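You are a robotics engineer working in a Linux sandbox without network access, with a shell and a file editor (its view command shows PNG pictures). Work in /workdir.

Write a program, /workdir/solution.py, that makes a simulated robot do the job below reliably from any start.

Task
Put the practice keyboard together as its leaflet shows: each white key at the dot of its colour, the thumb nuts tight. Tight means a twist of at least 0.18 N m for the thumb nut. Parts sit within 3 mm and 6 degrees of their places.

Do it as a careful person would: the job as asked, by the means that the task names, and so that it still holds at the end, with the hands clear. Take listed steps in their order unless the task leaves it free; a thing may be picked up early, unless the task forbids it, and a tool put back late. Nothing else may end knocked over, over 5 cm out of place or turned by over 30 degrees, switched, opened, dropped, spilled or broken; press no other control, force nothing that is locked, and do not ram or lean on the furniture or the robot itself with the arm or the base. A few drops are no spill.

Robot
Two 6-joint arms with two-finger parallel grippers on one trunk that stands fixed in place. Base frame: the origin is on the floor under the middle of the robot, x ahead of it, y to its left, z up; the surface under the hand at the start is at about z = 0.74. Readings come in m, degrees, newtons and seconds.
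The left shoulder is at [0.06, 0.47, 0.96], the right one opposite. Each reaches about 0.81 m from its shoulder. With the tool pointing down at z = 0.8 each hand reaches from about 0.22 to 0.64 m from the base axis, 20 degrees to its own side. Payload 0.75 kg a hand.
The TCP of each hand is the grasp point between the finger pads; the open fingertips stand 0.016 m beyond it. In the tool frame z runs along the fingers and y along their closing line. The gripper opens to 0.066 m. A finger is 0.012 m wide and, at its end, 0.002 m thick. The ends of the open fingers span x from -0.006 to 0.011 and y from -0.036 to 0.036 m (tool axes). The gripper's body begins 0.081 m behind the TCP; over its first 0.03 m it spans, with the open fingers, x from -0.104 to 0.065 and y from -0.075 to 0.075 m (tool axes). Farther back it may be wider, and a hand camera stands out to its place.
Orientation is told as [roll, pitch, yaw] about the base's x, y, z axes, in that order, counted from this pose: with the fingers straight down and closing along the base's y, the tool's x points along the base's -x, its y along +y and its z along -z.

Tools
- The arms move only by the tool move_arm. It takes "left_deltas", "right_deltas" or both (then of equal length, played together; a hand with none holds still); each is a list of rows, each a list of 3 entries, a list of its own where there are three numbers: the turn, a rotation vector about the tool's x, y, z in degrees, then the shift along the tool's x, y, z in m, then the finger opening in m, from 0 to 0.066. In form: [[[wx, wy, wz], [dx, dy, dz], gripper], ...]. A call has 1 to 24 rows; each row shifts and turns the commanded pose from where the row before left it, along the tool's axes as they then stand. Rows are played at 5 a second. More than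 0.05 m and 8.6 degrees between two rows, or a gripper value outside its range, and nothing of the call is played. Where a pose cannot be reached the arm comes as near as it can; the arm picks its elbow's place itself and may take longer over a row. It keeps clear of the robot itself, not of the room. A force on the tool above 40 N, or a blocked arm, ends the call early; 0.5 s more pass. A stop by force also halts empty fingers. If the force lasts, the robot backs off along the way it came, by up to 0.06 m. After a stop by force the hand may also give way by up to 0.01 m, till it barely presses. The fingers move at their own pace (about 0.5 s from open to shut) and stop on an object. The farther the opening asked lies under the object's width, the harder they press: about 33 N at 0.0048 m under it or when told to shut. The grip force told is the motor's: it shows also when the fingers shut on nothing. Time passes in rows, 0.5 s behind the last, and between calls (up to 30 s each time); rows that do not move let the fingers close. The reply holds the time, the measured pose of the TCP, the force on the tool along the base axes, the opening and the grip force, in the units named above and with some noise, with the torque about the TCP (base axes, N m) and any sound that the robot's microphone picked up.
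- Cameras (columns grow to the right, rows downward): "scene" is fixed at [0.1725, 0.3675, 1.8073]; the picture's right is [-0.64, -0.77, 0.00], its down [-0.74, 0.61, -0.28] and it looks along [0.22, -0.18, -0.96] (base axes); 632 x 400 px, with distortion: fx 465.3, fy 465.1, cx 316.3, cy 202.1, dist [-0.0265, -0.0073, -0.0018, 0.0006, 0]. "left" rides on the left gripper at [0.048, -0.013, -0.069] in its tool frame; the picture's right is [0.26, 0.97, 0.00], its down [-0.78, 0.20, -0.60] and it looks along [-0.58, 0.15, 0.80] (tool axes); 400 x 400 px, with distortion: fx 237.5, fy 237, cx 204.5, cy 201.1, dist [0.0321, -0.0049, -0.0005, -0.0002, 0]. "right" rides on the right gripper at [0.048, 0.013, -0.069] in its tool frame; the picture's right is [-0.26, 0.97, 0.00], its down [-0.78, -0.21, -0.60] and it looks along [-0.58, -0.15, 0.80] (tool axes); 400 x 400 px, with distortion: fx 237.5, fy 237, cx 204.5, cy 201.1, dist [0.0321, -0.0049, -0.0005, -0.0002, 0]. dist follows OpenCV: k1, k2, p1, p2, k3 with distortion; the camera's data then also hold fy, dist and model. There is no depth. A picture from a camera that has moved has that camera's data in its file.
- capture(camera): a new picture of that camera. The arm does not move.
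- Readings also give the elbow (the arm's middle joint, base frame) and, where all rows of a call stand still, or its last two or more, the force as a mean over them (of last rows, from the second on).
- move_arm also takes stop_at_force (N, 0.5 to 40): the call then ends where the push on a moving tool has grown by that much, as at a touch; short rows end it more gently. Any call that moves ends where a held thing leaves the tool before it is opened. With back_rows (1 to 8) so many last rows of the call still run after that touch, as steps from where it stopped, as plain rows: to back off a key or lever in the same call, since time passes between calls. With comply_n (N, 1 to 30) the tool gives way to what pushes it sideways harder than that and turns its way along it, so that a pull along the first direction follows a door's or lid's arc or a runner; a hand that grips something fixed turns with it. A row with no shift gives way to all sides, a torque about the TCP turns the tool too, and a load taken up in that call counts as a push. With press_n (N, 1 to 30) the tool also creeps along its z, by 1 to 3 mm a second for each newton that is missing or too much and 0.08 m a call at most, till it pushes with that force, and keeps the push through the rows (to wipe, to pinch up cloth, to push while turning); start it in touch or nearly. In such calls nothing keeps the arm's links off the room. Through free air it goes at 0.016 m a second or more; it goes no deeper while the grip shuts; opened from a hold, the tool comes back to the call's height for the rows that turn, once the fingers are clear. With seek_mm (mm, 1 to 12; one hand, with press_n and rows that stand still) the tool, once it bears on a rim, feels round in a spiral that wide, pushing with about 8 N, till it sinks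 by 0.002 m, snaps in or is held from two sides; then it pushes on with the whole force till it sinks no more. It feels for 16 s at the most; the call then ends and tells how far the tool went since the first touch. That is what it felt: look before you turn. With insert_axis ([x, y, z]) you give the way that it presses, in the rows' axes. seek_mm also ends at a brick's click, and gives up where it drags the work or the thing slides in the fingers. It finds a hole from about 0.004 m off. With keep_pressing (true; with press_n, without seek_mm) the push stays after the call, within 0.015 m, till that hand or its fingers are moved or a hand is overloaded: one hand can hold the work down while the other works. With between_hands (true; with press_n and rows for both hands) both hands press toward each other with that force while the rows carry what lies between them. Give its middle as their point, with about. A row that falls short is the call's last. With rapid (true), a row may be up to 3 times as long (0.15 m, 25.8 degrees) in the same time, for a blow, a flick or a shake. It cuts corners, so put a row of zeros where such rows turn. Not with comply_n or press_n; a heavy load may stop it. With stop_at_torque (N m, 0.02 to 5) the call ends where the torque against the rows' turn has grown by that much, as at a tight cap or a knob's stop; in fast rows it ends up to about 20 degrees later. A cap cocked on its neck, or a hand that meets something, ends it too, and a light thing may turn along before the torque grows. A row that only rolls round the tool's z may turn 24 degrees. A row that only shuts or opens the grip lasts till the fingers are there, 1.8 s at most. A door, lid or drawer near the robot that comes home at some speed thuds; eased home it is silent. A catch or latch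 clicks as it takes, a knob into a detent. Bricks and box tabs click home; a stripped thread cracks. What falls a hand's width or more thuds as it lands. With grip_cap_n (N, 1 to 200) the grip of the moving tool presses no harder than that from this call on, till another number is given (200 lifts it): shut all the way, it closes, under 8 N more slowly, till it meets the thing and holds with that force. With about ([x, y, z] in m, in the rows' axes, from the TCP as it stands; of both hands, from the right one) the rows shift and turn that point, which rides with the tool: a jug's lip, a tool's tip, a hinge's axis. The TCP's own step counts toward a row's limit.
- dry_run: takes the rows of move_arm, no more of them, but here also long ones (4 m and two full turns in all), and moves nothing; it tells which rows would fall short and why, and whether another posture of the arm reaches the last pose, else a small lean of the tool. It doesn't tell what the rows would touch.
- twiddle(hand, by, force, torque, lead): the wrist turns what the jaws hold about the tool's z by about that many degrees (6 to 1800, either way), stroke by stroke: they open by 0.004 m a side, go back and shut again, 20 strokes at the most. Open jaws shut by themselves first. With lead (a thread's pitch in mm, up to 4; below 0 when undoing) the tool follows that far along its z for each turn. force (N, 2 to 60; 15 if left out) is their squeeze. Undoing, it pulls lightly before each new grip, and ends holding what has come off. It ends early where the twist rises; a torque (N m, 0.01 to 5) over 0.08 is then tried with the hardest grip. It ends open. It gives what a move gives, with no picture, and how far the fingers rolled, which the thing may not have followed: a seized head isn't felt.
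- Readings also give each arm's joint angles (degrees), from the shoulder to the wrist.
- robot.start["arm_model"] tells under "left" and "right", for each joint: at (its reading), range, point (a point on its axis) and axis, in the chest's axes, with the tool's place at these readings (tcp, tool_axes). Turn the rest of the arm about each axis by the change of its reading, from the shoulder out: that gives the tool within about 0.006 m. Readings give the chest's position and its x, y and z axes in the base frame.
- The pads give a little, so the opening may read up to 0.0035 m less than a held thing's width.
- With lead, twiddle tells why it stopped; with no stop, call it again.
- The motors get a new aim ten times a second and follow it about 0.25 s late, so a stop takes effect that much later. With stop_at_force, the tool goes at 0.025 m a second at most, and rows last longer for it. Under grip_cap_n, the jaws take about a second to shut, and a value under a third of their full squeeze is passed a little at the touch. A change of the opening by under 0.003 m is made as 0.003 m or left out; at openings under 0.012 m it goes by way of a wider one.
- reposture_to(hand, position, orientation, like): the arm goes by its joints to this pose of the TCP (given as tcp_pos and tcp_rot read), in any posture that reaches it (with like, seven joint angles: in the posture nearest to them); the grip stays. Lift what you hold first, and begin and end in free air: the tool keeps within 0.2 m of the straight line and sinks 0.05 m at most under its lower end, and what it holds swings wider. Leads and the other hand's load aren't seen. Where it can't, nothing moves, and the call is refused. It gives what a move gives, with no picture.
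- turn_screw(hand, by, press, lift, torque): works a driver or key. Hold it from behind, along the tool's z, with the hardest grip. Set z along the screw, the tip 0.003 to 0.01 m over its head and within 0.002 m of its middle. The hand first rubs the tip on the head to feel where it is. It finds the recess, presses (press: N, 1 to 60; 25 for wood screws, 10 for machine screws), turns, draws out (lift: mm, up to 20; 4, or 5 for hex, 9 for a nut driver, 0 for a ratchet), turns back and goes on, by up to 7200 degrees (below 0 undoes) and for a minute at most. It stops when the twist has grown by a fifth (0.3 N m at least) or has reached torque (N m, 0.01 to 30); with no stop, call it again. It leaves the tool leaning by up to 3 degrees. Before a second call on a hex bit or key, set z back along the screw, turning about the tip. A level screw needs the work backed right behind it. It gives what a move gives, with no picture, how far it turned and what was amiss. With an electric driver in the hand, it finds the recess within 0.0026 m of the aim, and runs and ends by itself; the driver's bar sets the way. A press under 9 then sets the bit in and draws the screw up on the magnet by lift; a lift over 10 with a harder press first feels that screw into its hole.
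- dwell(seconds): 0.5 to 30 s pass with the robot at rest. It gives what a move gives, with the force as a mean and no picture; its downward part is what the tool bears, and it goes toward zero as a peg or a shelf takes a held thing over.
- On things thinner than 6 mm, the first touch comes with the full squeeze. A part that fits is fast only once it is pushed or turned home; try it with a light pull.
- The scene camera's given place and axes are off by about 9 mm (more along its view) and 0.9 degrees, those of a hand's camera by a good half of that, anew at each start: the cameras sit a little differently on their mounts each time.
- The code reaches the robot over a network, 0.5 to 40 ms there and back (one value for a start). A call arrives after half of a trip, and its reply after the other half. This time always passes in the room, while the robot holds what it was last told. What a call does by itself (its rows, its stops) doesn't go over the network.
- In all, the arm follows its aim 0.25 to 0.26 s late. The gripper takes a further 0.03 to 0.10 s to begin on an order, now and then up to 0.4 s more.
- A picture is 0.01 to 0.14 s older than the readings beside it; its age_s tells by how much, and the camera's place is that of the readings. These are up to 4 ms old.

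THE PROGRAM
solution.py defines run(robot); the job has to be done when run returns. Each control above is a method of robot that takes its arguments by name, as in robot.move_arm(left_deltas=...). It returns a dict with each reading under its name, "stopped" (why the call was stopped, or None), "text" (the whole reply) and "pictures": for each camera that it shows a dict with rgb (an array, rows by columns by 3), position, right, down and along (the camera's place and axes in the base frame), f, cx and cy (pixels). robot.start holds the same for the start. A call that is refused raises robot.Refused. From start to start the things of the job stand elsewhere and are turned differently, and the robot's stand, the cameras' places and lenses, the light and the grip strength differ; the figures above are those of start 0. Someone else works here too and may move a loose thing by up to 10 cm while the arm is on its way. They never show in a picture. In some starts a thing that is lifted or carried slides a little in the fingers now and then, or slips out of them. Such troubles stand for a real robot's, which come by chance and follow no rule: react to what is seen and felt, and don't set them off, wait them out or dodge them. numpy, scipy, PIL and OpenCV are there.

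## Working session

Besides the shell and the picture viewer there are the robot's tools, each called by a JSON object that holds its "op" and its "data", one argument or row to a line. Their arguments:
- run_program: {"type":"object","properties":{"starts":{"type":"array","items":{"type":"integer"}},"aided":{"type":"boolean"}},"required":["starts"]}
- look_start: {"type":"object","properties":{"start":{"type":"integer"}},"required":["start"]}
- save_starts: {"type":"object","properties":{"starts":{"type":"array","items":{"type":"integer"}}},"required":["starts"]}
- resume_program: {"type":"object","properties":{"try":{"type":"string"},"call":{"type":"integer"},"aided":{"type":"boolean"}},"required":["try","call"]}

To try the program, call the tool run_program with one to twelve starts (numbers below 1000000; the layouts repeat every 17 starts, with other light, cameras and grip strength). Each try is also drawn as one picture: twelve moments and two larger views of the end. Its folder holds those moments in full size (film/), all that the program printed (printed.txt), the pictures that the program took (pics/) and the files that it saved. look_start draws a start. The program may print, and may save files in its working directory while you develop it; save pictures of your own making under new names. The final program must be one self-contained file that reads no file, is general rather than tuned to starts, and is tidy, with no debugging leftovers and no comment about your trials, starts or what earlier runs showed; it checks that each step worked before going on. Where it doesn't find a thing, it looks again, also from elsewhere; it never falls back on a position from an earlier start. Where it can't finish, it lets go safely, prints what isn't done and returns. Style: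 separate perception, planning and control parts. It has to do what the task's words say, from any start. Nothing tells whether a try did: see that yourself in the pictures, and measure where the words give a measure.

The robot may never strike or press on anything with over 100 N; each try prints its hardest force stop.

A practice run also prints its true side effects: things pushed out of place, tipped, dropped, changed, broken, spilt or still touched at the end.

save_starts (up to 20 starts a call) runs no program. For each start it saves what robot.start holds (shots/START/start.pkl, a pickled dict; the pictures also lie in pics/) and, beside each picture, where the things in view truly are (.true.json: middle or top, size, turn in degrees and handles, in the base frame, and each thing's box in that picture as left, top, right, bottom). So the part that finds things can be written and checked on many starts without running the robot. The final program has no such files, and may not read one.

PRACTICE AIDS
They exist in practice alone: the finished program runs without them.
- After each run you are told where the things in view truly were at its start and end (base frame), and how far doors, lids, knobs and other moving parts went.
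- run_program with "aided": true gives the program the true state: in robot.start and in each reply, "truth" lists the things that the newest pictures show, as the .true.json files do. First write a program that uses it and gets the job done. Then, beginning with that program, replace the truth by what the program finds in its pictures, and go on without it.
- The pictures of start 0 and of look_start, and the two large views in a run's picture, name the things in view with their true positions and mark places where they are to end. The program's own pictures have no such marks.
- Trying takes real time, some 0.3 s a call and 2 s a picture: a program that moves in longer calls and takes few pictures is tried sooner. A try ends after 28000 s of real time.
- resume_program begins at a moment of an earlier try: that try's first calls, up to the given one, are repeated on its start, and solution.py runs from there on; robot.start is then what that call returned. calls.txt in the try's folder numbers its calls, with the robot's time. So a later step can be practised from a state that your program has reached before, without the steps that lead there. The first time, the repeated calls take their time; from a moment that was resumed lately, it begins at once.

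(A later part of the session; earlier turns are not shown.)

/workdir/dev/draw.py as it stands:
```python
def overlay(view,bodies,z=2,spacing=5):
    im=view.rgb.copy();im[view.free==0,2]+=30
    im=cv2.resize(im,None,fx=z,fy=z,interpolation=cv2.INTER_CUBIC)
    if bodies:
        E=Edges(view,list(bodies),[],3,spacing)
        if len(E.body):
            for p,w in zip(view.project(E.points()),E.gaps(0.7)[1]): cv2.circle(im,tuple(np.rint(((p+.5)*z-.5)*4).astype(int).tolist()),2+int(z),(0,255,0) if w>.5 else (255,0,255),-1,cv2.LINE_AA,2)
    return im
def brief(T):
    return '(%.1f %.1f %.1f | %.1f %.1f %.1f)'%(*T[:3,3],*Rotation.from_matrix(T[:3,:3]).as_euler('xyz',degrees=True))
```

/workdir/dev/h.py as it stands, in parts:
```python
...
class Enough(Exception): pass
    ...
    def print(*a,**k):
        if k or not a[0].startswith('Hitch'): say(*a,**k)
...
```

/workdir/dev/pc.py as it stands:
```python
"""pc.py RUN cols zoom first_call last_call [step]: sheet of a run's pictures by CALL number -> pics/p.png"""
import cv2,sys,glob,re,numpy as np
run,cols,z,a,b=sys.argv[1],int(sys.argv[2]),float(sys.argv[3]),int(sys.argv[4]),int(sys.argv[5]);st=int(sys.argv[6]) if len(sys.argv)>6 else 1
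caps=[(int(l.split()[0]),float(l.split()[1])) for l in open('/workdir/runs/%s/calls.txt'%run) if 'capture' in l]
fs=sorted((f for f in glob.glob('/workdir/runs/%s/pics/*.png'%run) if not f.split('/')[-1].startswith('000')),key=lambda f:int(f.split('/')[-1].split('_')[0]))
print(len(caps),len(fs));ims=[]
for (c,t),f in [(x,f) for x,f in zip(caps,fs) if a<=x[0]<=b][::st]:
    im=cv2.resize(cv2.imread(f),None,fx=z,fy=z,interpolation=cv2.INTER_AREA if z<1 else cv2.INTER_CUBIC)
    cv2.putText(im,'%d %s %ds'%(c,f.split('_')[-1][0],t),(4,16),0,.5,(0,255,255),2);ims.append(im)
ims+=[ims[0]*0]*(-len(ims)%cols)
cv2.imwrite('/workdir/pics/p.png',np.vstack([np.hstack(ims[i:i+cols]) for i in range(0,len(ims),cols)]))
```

View /workdir/pics/p.png

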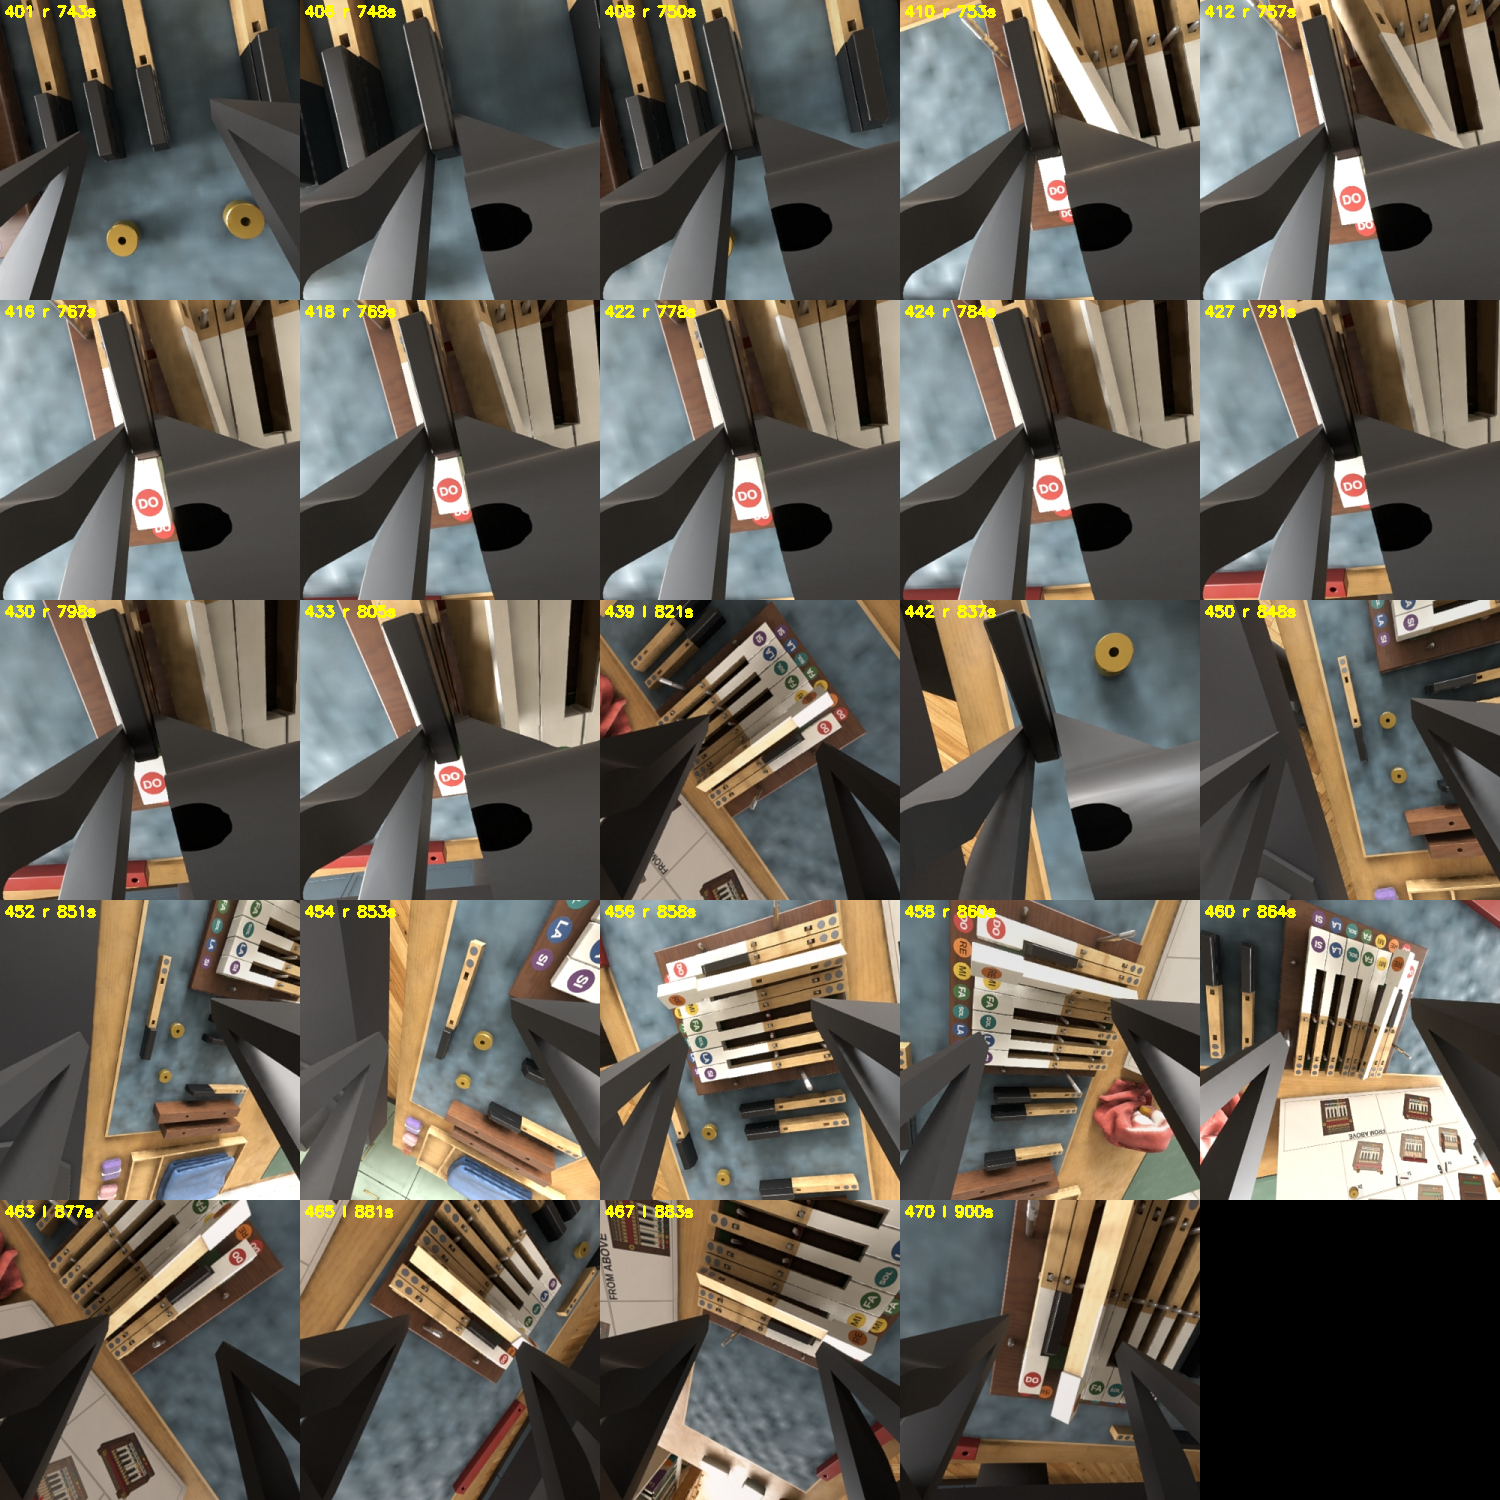

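```bash
cd /workdir; python3 dev/pc.py 043_start717 5 0.75 335 400; sed -n 350,392p runs/043_start717/calls.txt | tr '\n' ';'
```

```text
318 318
350 628.6 s capture;351 632.7 s move_arm;352 632.7 s capture;353 633.7 s move_arm;354 635.0 s move_arm;355 637.1 s move_arm;356 638.0 s move_arm;357 638.0 s capture;358 640.0 s move_arm;359 640.0 s capture;360 643.7 s move_arm;361 643.7 s capture;362 648.2 s move_arm;363 648.2 s capture;364 651.5 s move_arm;365 651.5 s capture;366 656.8 s move_arm;367 656.8 s capture;368 658.1 s move_arm;369 659.1 s move_arm;370 661.1 s move_arm;371 662.4 s move_arm;372 663.5 s move_arm;373 663.5 s capture;374 665.7 s move_arm;375 665.7 s capture;376 668.3 s move_arm;377 668.3 s capture;378 682.3 s move_arm;379 684.2 s move_arm;380 688.0 s move_arm;381 688.0 s capture;382 691.3 s move_arm;383 691.3 s capture;384 693.9 s move_arm;385 693.9 s capture;386 703.8 s move_arm;387 703.8 s capture;388 706.8 s move_arm;389 706.8 s capture;390 712.1 s move_arm;391 712.1 s capture;392 725.2 s move_arm;
```

View /workdir/pics/p.png

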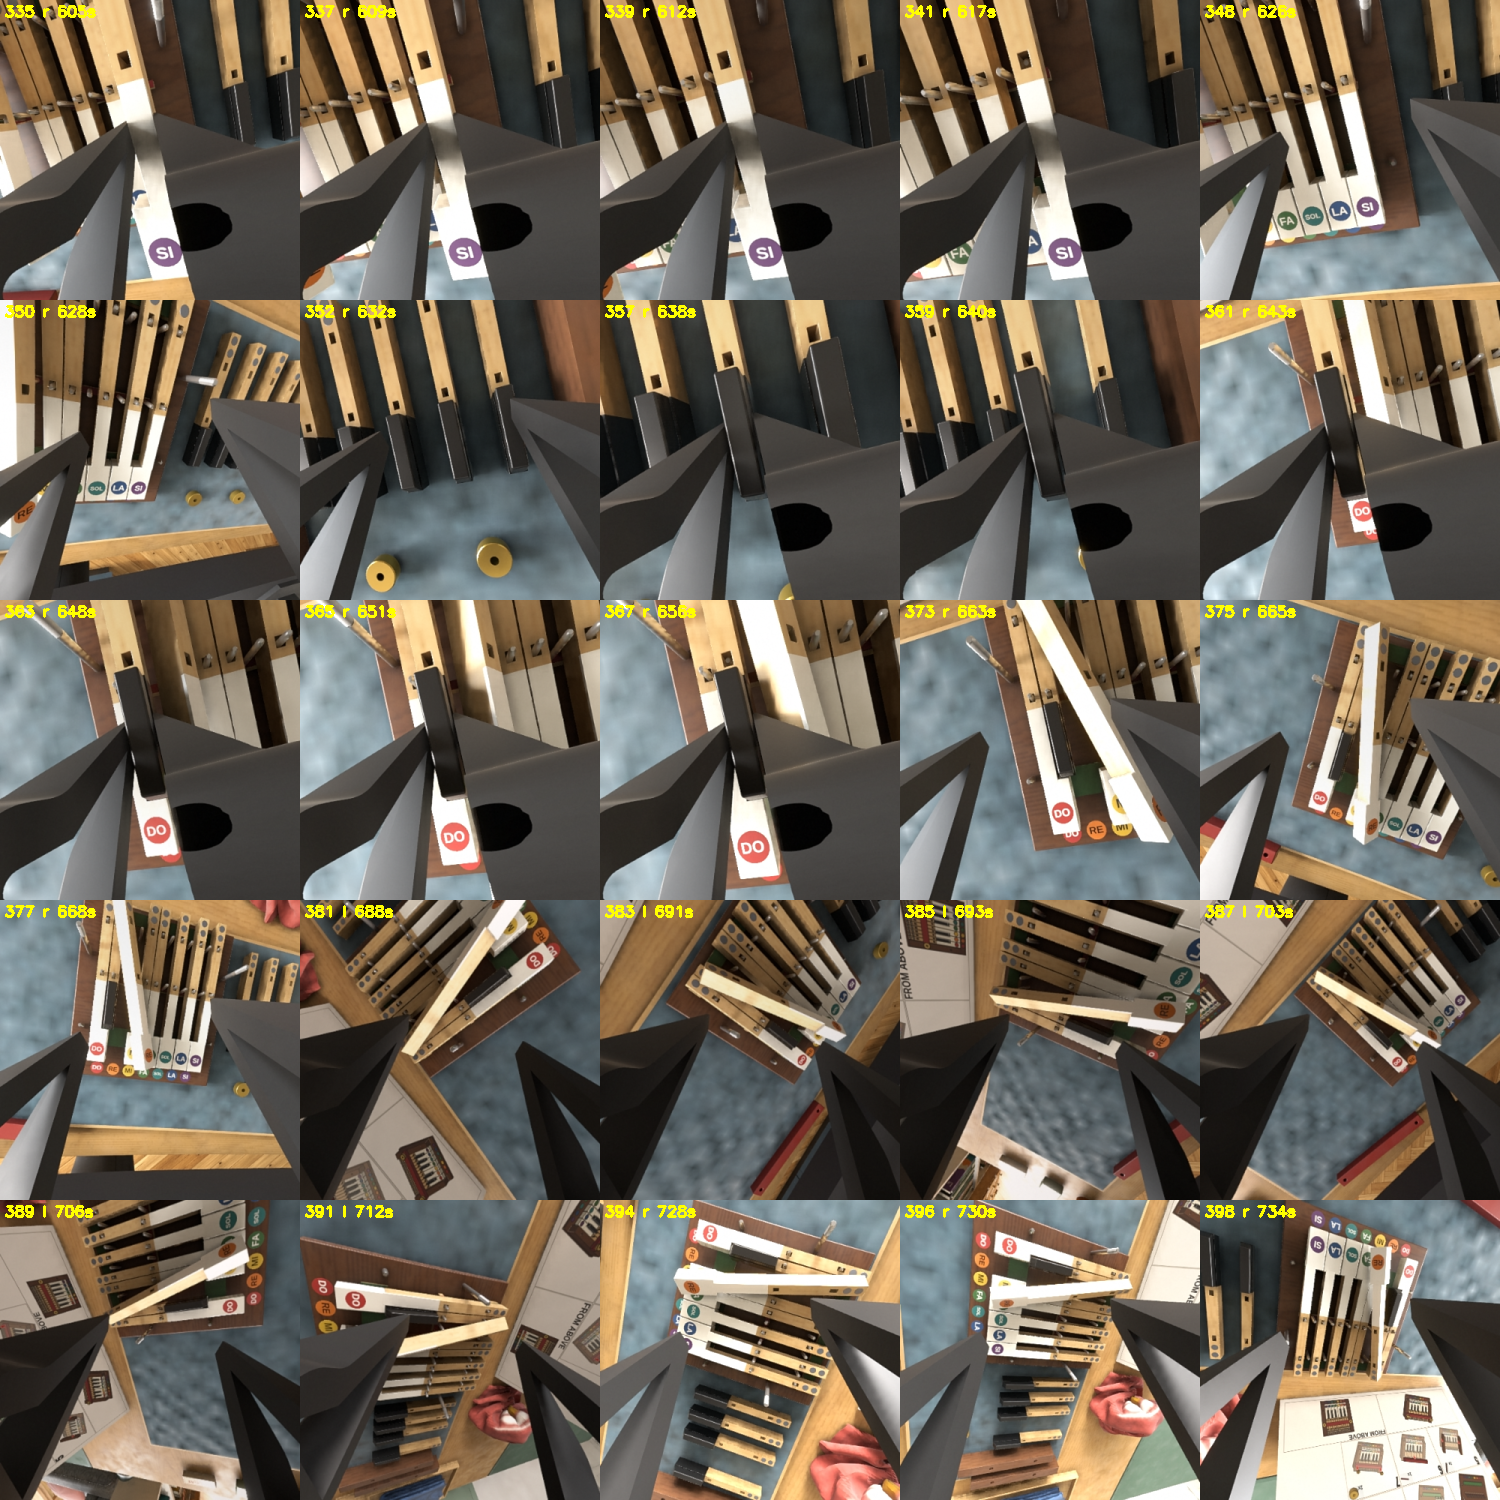

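```bash
cd /workdir; python3 dev/pc.py 043_start717 6 0.62 98 232
```

```text
318 318
```

View /workdir/pics/p.png

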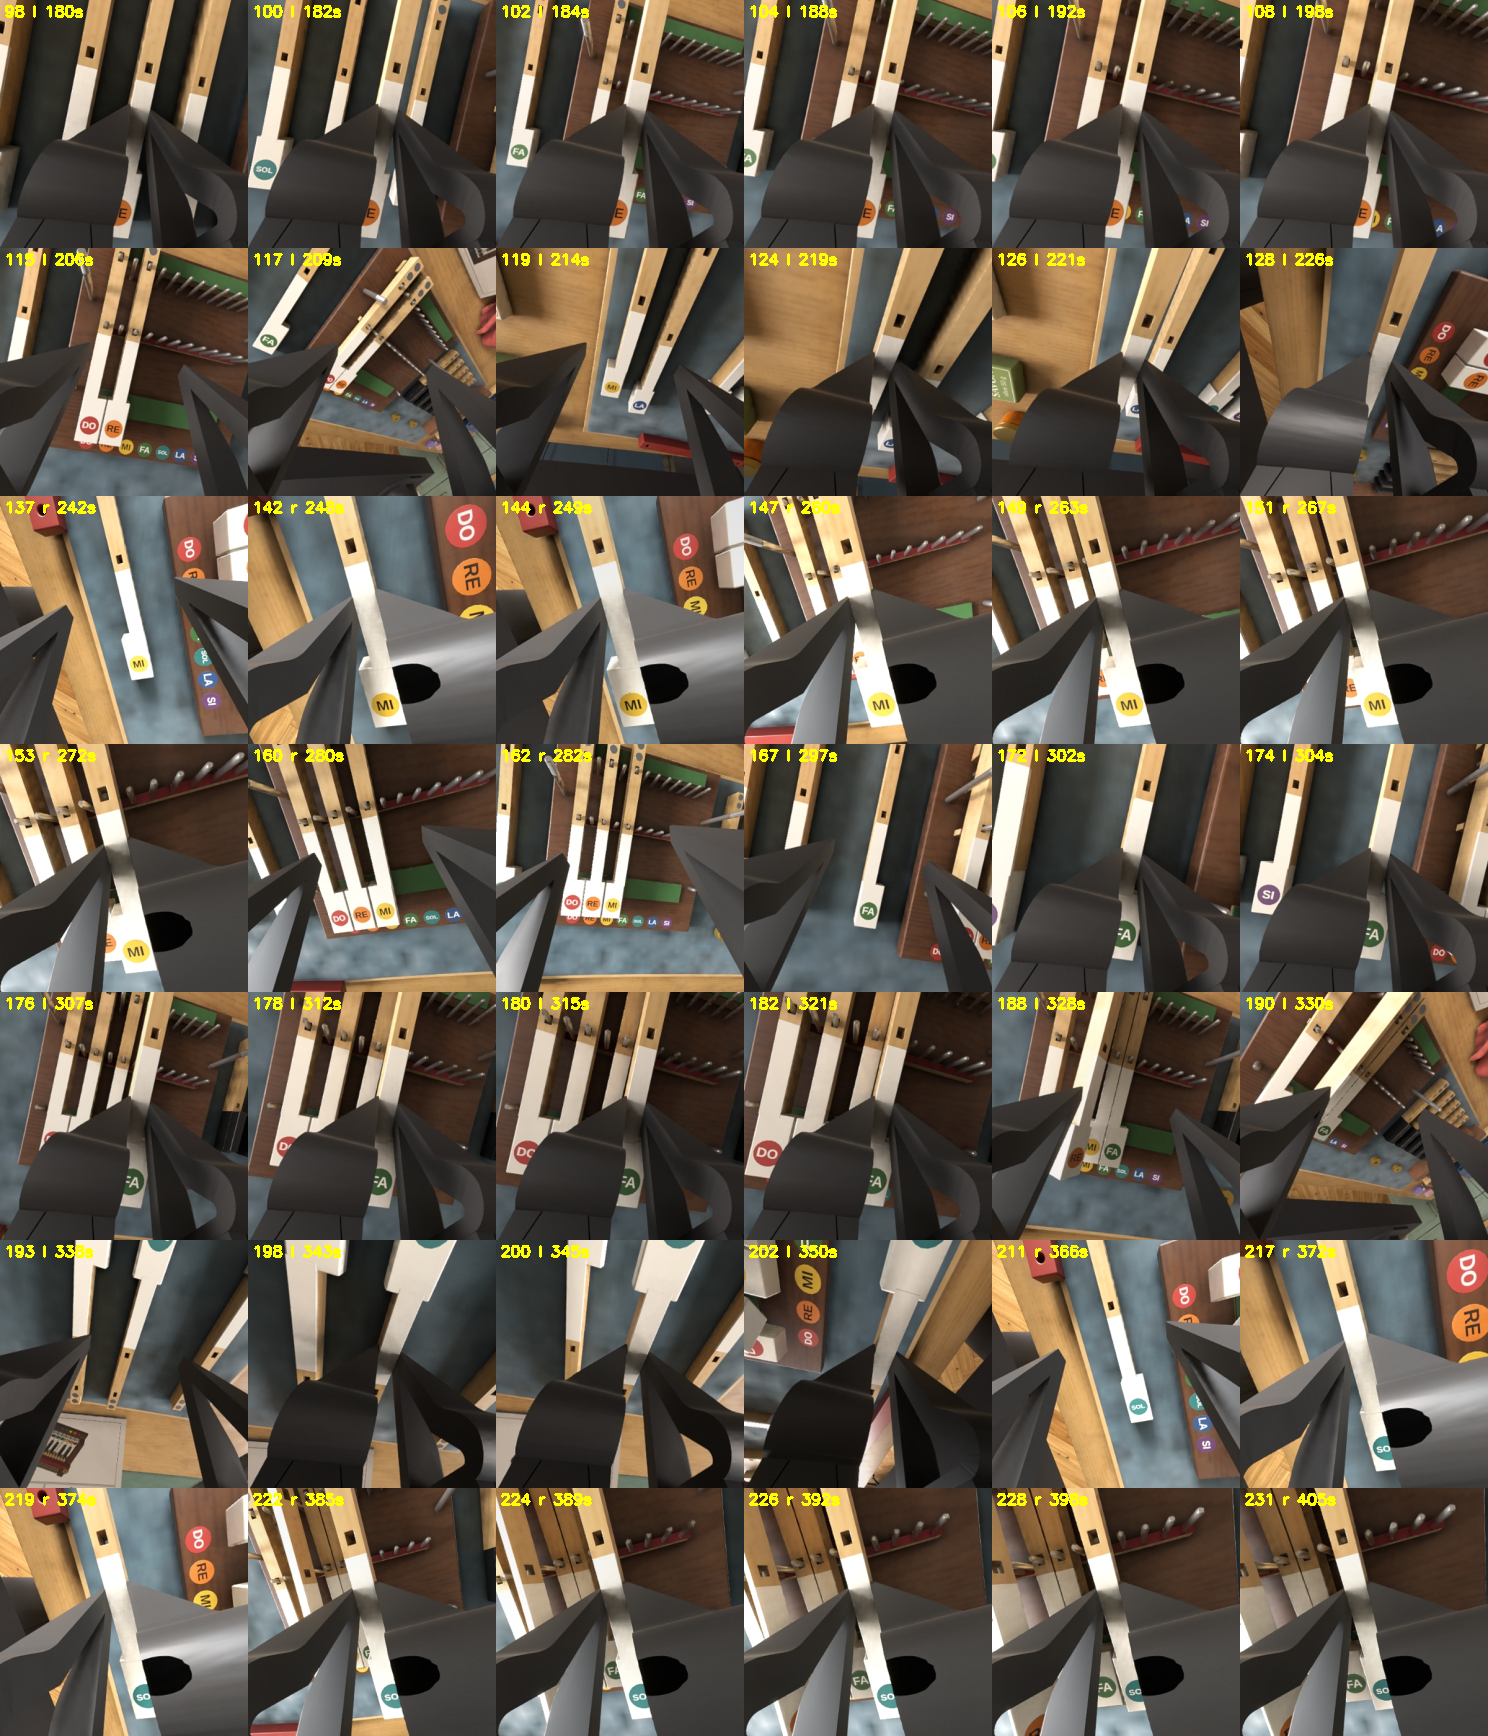

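```bash
cd /workdir; python3 dev/pc.py 043_start717 2 1.8 180 190; sed -n 174,193p runs/043_start717/calls.txt | tr '\n' ';'; echo; cat dev/full.sh dev/rs.sh; sed -n 1,200p dev/h.py
```

```text
318 318
174 304.7 s capture;175 307.5 s move_arm;176 307.5 s capture;177 312.3 s move_arm;178 312.3 s capture;179 315.6 s move_arm;180 315.6 s capture;181 321.2 s move_arm;182 321.2 s capture;183 322.6 s move_arm;184 323.6 s move_arm;185 325.5 s move_arm;186 326.8 s move_arm;187 327.9 s move_arm;188 328.0 s capture;189 330.3 s move_arm;190 330.3 s capture;191 337.6 s move_arm;192 338.4 s move_arm;193 338.4 s capture;
#!/bin/bash
# full.sh UPTO LIMIT_MINUTES [HITCHES] [FAULTS]: builds solution.py with the harness for whole tries
cd /workdir; echo "UPTO=$1;LIMIT=$2;HITCHES=${3:-4};FAULTS=${4:-dict()}" > /tmp/st.py && ./mk.sh dev/h.py /tmp/st.py; date
#!/bin/bash
# rs.sh RUNDIR CALL UPTO LIMIT_MINUTES [driver]: builds solution.py to resume
cd /workdir; ls runs/$1/state_$2.pkl && echo "STATE='$1/state_$2.pkl';UPTO=$3;LIMIT=$4" > /tmp/st.py && ./mk.sh dev/h.py /tmp/st.py dev/${5:-x8}.py; date

# ---------------- development harness
import pickle,time,traceback
np.set_printoptions(precision=2,suppress=True,linewidth=220)
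exec(open('/workdir/dev/draw.py').read())
class Counted:
    n=0;hitches=0;clock=0;views=0
    def __init__(s,r): s.r=r;s.start=r.start;s.Refused=r.Refused
    def __getattr__(s,k):
        def f(**a):
            if time.time()-T0>60*globals().get('LIMIT',20) or os.path.exists('/tmp/stop'): trace('TIME LIMIT');raise Enough
            Counted.n+=1;d=getattr(s.r,k)(**a);Counted.clock=d.get('clock',Counted.clock)
            odd=[l for l in d['text'].split('\n') if any(w in l.lower() for w in('sound','heard','thud','click','stop','reach','left the','slip','crack')) and 'so far' not in l]
            if k!='capture' and (odd or d.get('stopped')): trace('  !',k,d.get('stopped'),' / '.join(odd)[:400])
            return d
        return f
def trace(*a):
    Counted.hitches+=a[0]=='HITCH'
    with open('trace.txt','a') as f: print('%d %.0fs'%(Counted.n,Counted.clock),*a,file=f)
def trace_views(views,bodies,tag):
    for v in views: trace_view(v,bodies,tag,v is views[0])
def trace_view(view,bodies,tag,say=True):
    Counted.views+=1;say and trace('v%d'%Counted.views,tag)
    with open('views.pkl','ab') as f: pickle.dump(dict(n=Counted.views,tag=tag,png=cv2.imencode('.png',view.rgb)[1],free=np.packbits(view.free),v={k:getattr(view,k) for k in('gain','joints','focal','centre','distortion','pose')},kin=dict(view.kinematics.__dict__),bodies=[(b.name,b.pose) for b in bodies]),f)
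def save_state(arms,bench,tag):
    trace('STATE',tag,'real %.0f cpu %.0f rss %.0f'%(time.time()-T0,time.process_time(),resource.getrusage(0).ru_maxrss/1e3))
    pickle.dump(dict(arms=[(a.kinematics.__dict__,{k:getattr(a,k) for k in('gain','command','opening','last_opening','joints','width')}|dict(servo={k:v for k,v in a.servo.__dict__.items() if k!='kinematics'})) for a in arms],bed=bench.bed.pose,mat=bench.mat,loose=[(p.name,p.pose) for p in bench.loose],fitted=[(p.name,p.pose) for p in bench.fitted],tight=len(bench.tight)),open('state_%d.pkl'%Counted.n,'wb'))
def load_state(robot,path):
    D=pickle.load(open('/workdir/runs/'+path,'rb'));Counted.n=int(path.split('_')[-1][:-4]);robot.start=pickle.load(open('/workdir/shots/0/start.pkl','rb'))
    job=Assembly(robot);b=job.bench
    for a,(k,d) in zip(job.arms,D['arms']): a.kinematics.__dict__.update(k);s=d.pop('servo',{});a.__dict__.update(d);a.servo.restart(a.kinematics.forward(a.command));a.servo.__dict__.update(s)
    b.bed=Part('bed',D['bed']);b.mat=D['mat'];b.loose=[Part(*p) for p in D['loose']];b.fitted=[Part(*p) for p in D['fitted']];b.tight=b.fitted[15:15+D.get('tight',0)]
    return job
import resource
T0=time.time();_run=run
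class Enough(Exception): pass
def _saving(f):
    def g(s,step):
        save_state(s.arms,s.bench,f.__name__+' '+step.name)
        done=len(s.bench.fitted)+len(s.bench.tight)
        if done>getattr(Counted,'done',-1): Counted.done=done;Counted.hitches=0
        if done>=globals().get('UPTO',99) or Counted.hitches>=globals().get('HITCHES',4): print('dev stop at',step.name);raise Enough
        return f(s,step)
    g.__name__=f.__name__;return g
Assembly.fit=_saving(Assembly.fit);Assembly.tighten=_saving(Assembly.tighten)
def run(robot):
    global print,T0
    T0=time.time();robot=Counted(robot);say=__builtins__['print'] if isinstance(__builtins__,dict) else __builtins__.print
    def print(*a,**k):
        if k or not a[0].startswith('Hitch'): say(*a,**k)
    try:
        if 'STATE' in globals(): job=load_state(robot,STATE);job.work();job.attempt(job.inspect);job.clear_hands();job.report()
        else: _run(robot)
    except Enough: pass
    except Exception: trace('CRASH',traceback.format_exc());print(traceback.format_exc()[-500:])
    trace('END','real %.0f cpu %.0f'%(time.time()-T0,time.process_time()))
_follow=Arm.follow
def _logged_follow(s,path,touching=False,**o):
    q0=s.joints.copy();ok=_follow(s,path,touching,**o)
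    with open('moves.txt','a') as f: print(Counted.n,s.side[0],len(path),'T'*touching,ok,'SURPRISE'*int(s.servo.surprised and not touching),'q',(s.joints/DEG).round(),'dq',((path[-1]-(path[-2] if len(path)>1 else q0))/DEG).round(2),'err',((s.joints-path[-1])/DEG).round(2),'miss',(s.kinematics.forward(path[-1])-s.kinematics.forward(s.joints))[:3,3].round(1),s.reply[s.side+'_ft_force'],s.reply[s.side+'_wrist_torque'],round(s.width,1),file=f)
    with open('moves.pkl','ab') as f: pickle.dump((Counted.n,s.side,ok,touching,s.held and s.held.name,q0,path[-2] if len(path)>1 else q0,path[-1],s.command,s.joints,len(path)),f)
    return ok
Arm.follow=_logged_follow
import random
START=int(os.getcwd().split('start')[-1]) if 'start' in os.getcwd() else 0
_rng=random.Random(START);_travel=Arm.travel;_dropped=collections.Counter()
def _faulty_travel(s,joints,ceiling):
    F=globals().get('FAULTS',{}).get(START,{})
    if s.held and s.holding and _dropped[s.held.kind]<F.get(s.held.kind,(0,0))[1] and _rng.random()<F[s.held.kind][0]:
        _dropped[s.held.kind]+=1
        s.correction=np.eye(4);st=way_over(s.kinematics,s.joints,joints,apply(s.hold,s.held.shape.corners),ceiling);u=_rng.uniform(0.1,1)
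        s.sweep(st[0],st[0]+u*(st[1]-st[0]));trace('INJECT',s.held.name,round(u,2),brief(s.tool));s.grip(s.width+6);s.grip(0);return False
    return _travel(s,joints,ceiling)
Arm.travel=_faulty_travel
```

View /workdir/pics/p.png

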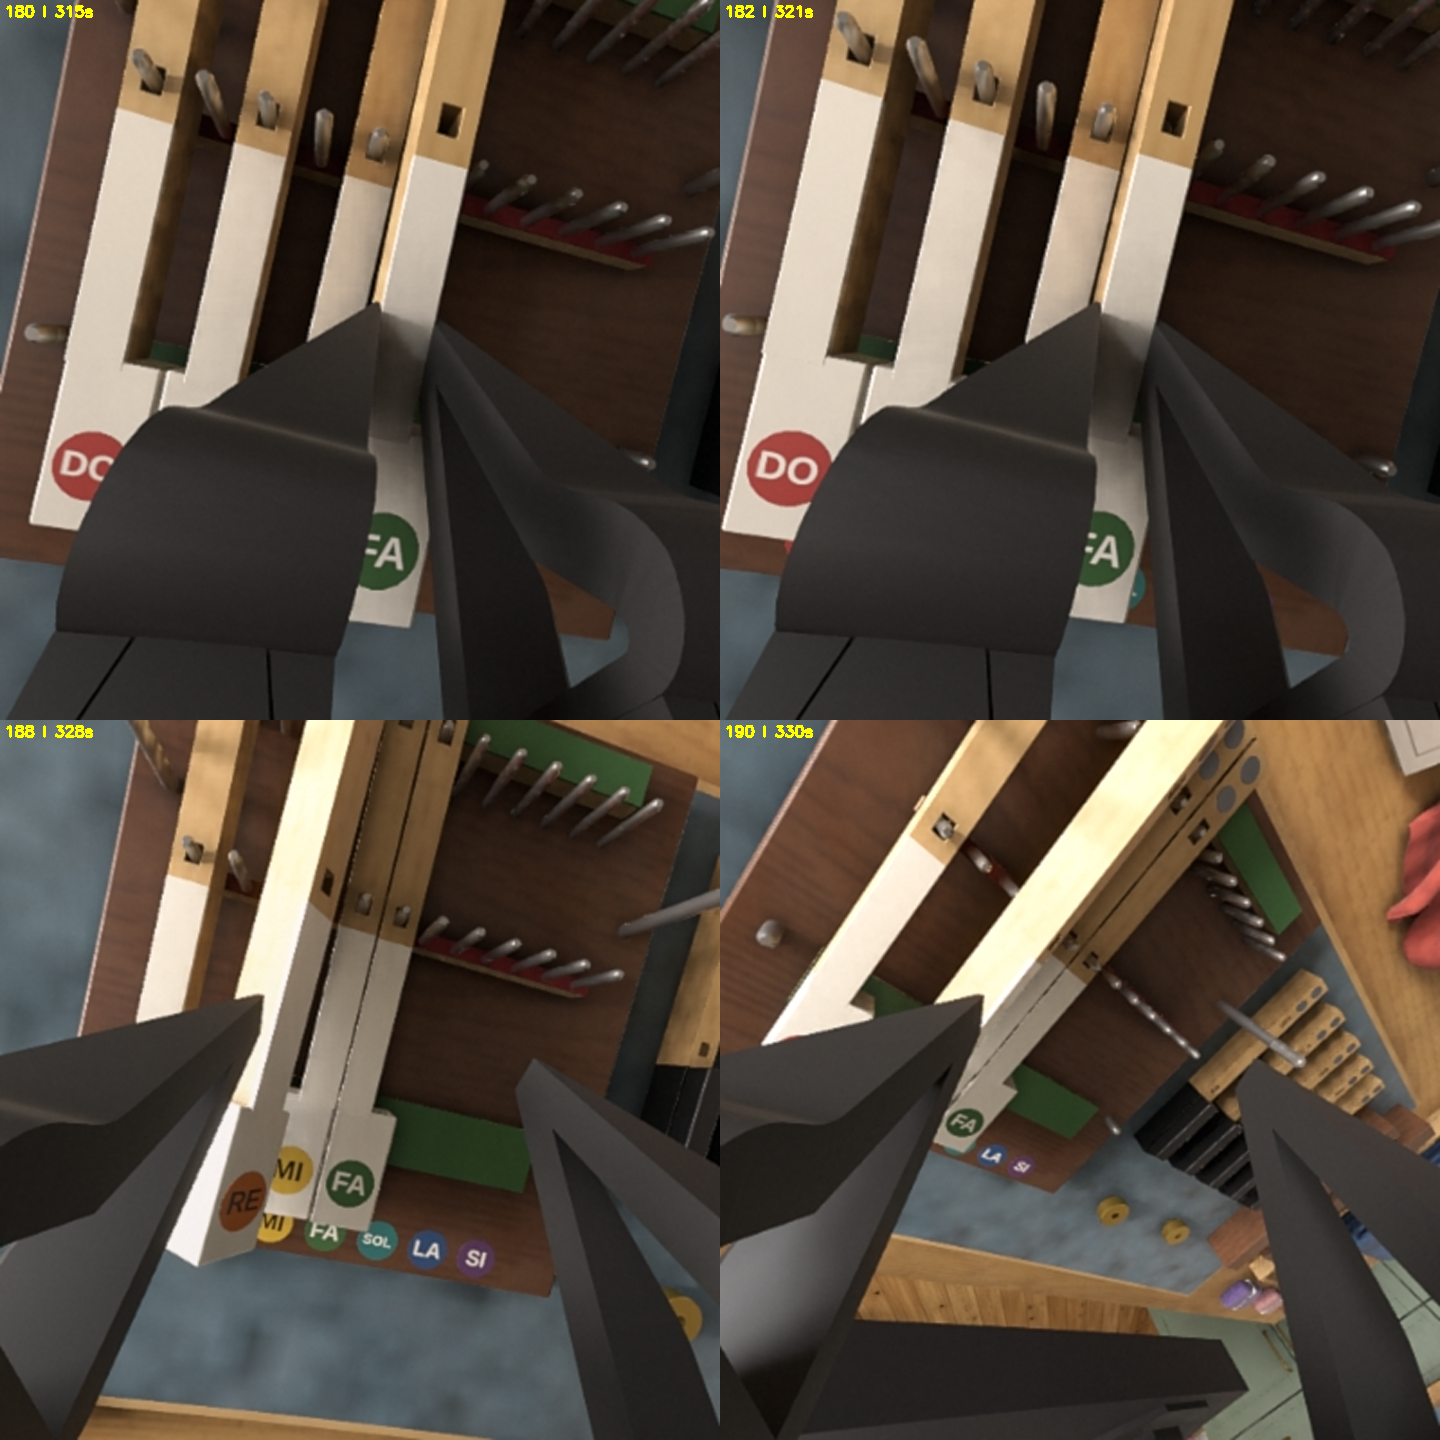

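```bash
cd /workdir
cat > solution.py <<'E'
def run(robot):
    s=robot.start
    print(s['text'][:900])
    for cam in ('left','scene'):
        d=robot.capture(camera=cam)
    for t in d.get('truth',[]):
        if any(k in str(t.get('name')) for k in('re key','mi key','fa key','do key','bed')): print({k:t[k] for k in t if k!='box'})
E
```

```text
(no output)
```

{"op": "resume_program", "data": {
  "try": "043_start717",
  "call": 184,
  "aided": true
}}

```text
start 717: the program ran to its end; ended at 324 s after 2 calls; force stops 0; side effects: octave mi is still touched; picture: runs/044_start717/film.png
truly, at the start (base frame, m): key bed middle [0.448, -0.048, 0.791], turned -92.0 degrees; do key middle [0.468, 0.279, 0.758], turned -92.0 degrees; re key middle [0.464, 0.15, 0.758], turned -92.0 degrees; mi key middle [0.47, 0.365, 0.758], turned -92.0 degrees; fa key middle [0.463, 0.107, 0.758], turned -92.0 degrees; sol key middle [0.466, 0.236, 0.758], turned -92.0 degrees; la key middle [0.446, 0.327, 0.758], turned -90.0 degrees; si key middle [0.465, 0.193, 0.758], turned -92.0 degrees; sharp key middle [0.467, -0.2, 0.763], turned -92.0 degrees; sharp key middle [0.466, -0.239, 0.763], turned -92.0 degrees; sharp key middle [0.465, -0.278, 0.763], turned -92.0 degrees; sharp key middle [0.463, -0.317, 0.763], turned -92.0 degrees; sharp key middle [0.462, -0.356, 0.763], turned -92.0 degrees; cheek block middle [0.421, -0.407, 0.767], turned 90.0 degrees; cheek block middle [0.446, -0.457, 0.767], turned -92.0 degrees; key stop rail middle [0.245, 0.185, 0.757], turned -97.0 degrees
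truly, at the end (base frame, m): key bed middle [0.447, -0.048, 0.791], turned -92.0 degrees; do key middle [0.459, 0.023, 0.785], turned -92.0 degrees; re key middle [0.455, -0.009, 0.809], turned -99.0 degrees; mi key middle [0.459, -0.025, 0.785], turned -91.0 degrees; fa key middle [0.457, -0.048, 0.785], turned -91.0 degrees; sol key middle [0.466, 0.236, 0.758], turned -92.0 degrees; la key middle [0.446, 0.327, 0.758], turned -90.0 degrees; si key middle [0.465, 0.193, 0.758], turned -92.0 degrees; sharp key middle [0.467, -0.2, 0.763], turned -92.0 degrees; sharp key middle [0.466, -0.239, 0.763], turned -92.0 degrees; sharp key middle [0.465, -0.278, 0.763], turned -92.0 degrees; sharp key middle [0.463, -0.317, 0.763], turned -92.0 degrees; sharp key middle [0.462, -0.356, 0.763], turned -92.0 degrees; cheek block middle [0.421, -0.407, 0.767], turned 90.0 degrees; cheek block middle [0.446, -0.457, 0.767], turned -92.0 degrees; key stop rail middle [0.245, 0.185, 0.757], turned -97.0 degrees
clock: 323.6
left_tcp_pos: [0.408, -0.0409, 0.8086]
left_tcp_rot: [2.7, 31.4, -177.2]
left_ft_force: [-6.1, 13.1, 2.4]
left_mean force: [-7.17, 12.98, 2.46]
left_wrist_torque: [-0.1, -0.05, -0.09]
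left_grip_width: 0.0194
left_gripper_force: 0.0
left_joint angles: [64.3, 55.3, 0.0, 54.7, -32.8, 58.5, -99.1]
left_elbow: [0.182, 0.2171, 1.0821]
right_tcp_pos: [0.328, -0.4242, 1.0115]
right_tcp_rot: [0.1, -0.1, 0.1]
right_ft_force: [2.0, 0.9, -0.4]
right_mean force: [2.29, 0.12, -0.38]
right_wrist_torque: [0.01, 0.01, 0.03]
right_grip_width: 0.0654
right_gripper_force: 0.1
right_joint angles: [9.7, -15.7, 0.0, 116.0, 0.1, 79.6, 9.5]
right_elbow: [0.037, -0.474, 1.2651]
left joints allow a turn about the tool's z of: [70.0, -270.0]
chest position: [0.0, 0.0001, 0.9599]
chest axes: [[1.0, 0.0, 0.0], [0.0, 1.0, 0.0], [0.0, 0.0, 1.0]]
{'name': 'key bed', 'centre': [0.447, -0.048, 0.791], 'size': [0.224, 0.244, 0.085], 'yaw': -92.0, 'tilt': 0, 'foot_top_z': [0.749, 0.834]}
{'name': 'do key', 'centre': [0.459, 0.023, 0.785], 'size': [0.022, 0.21, 0.018], 'yaw': -92.0, 'tilt': 0, 'foot_top_z': [0.776, 0.794]}
{'name': 're key', 'centre': [0.455, -0.009, 0.809], 'size': [0.022, 0.21, 0.018], 'yaw': -99.0, 'tilt': 53, 'foot_top_z': [0.786, 0.831]}
{'name': 'mi key', 'centre': [0.459, -0.025, 0.785], 'size': [0.022, 0.21, 0.018], 'yaw': -91.0, 'tilt': 0, 'foot_top_z': [0.776, 0.794]}
{'name': 'fa key', 'centre': [0.457, -0.048, 0.785], 'size': [0.022, 0.21, 0.018], 'yaw': -91.0, 'tilt': 0, 'foot_top_z': [0.776, 0.794]}
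```

{"op": "resume_program", "data": {
  "try": "043_start717",
  "call": 183,
  "aided": true
}}

```text
start 717: the program ran to its end; ended at 323 s after 2 calls; force stops 0; side effects: octave fa is still touched; picture: runs/045_start717/film.png
truly, at the start (base frame, m): key bed middle [0.448, -0.048, 0.791], turned -92.0 degrees; do key middle [0.468, 0.279, 0.758], turned -92.0 degrees; re key middle [0.464, 0.15, 0.758], turned -92.0 degrees; mi key middle [0.47, 0.365, 0.758], turned -92.0 degrees; fa key middle [0.463, 0.107, 0.758], turned -92.0 degrees; sol key middle [0.466, 0.236, 0.758], turned -92.0 degrees; la key middle [0.446, 0.327, 0.758], turned -90.0 degrees; si key middle [0.465, 0.193, 0.758], turned -92.0 degrees; sharp key middle [0.467, -0.2, 0.763], turned -92.0 degrees; sharp key middle [0.466, -0.239, 0.763], turned -92.0 degrees; sharp key middle [0.465, -0.278, 0.763], turned -92.0 degrees; sharp key middle [0.463, -0.317, 0.763], turned -92.0 degrees; sharp key middle [0.462, -0.356, 0.763], turned -92.0 degrees; cheek block middle [0.421, -0.407, 0.767], turned 90.0 degrees; cheek block middle [0.446, -0.457, 0.767], turned -92.0 degrees; key stop rail middle [0.245, 0.185, 0.757], turned -97.0 degrees
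truly, at the end (base frame, m): key bed middle [0.447, -0.048, 0.791], turned -92.0 degrees; do key middle [0.459, 0.023, 0.785], turned -92.0 degrees; re key middle [0.455, -0.009, 0.809], turned -99.0 degrees; mi key middle [0.459, -0.025, 0.785], turned -91.0 degrees; fa key middle [0.457, -0.048, 0.799], turned -91.0 degrees; sol key middle [0.466, 0.236, 0.758], turned -92.0 degrees; la key middle [0.446, 0.327, 0.758], turned -90.0 degrees; si key middle [0.465, 0.193, 0.758], turned -92.0 degrees; sharp key middle [0.467, -0.2, 0.763], turned -92.0 degrees; sharp key middle [0.466, -0.239, 0.763], turned -92.0 degrees; sharp key middle [0.465, -0.278, 0.763], turned -92.0 degrees; sharp key middle [0.463, -0.317, 0.763], turned -92.0 degrees; sharp key middle [0.462, -0.356, 0.763], turned -92.0 degrees; cheek block middle [0.421, -0.407, 0.767], turned 90.0 degrees; cheek block middle [0.446, -0.457, 0.767], turned -92.0 degrees; key stop rail middle [0.245, 0.185, 0.757], turned -97.0 degrees
clock: 322.6
left_tcp_pos: [0.4071, -0.0417, 0.8104]
left_tcp_rot: [2.7, 31.5, -177.4]
left_ft_force: [-9.4, 16.9, 4.7]
left_wrist_torque: [-0.17, -0.22, -0.19]
left_grip_width: 0.0114
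left_gripper_force: 23.1
left_joint angles: [64.4, 55.1, 0.0, 54.8, -32.8, 58.5, -99.2]
left_elbow: [0.1809, 0.217, 1.0829]
right_tcp_pos: [0.3279, -0.424, 1.0116]
right_tcp_rot: [0.1, -0.1, 0.1]
right_ft_force: [2.8, 0.3, 0.5]
right_wrist_torque: [-0.04, 0.05, 0.02]
right_grip_width: 0.0654
right_gripper_force: 0.0
right_joint angles: [9.7, -15.7, 0.0, 116.0, 0.1, 79.6, 9.5]
right_elbow: [0.0369, -0.4741, 1.2652]
left joints allow a turn about the tool's z of: [70.0, -270.0]
chest position: [-0.0001, 0.0002, 0.9599]
chest axes: [[1.0, 0.0, 0.0001], [0.0, 1.0, -0.0001], [-0.0001, 0.0001, 1.0]]
{'name': 'key bed', 'centre': [0.447, -0.048, 0.791], 'size': [0.224, 0.244, 0.085], 'yaw': -92.0, 'tilt': 0, 'foot_top_z': [0.749, 0.834]}
{'name': 'do key', 'centre': [0.459, 0.023, 0.785], 'size': [0.022, 0.21, 0.018], 'yaw': -92.0, 'tilt': 0, 'foot_top_z': [0.776, 0.794]}
{'name': 're key', 'centre': [0.455, -0.009, 0.809], 'size': [0.022, 0.21, 0.018], 'yaw': -99.0, 'tilt': 55, 'foot_top_z': [0.785, 0.833]}
{'name': 'mi key', 'centre': [0.459, -0.025, 0.785], 'size': [0.022, 0.21, 0.018], 'yaw': -91.0, 'tilt': 0, 'foot_top_z': [0.776, 0.794]}
{'name': 'fa key', 'centre': [0.457, -0.048, 0.799], 'size': [0.022, 0.21, 0.018], 'yaw': -91.0, 'tilt': 2, 'foot_top_z': [0.787, 0.811]}
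```

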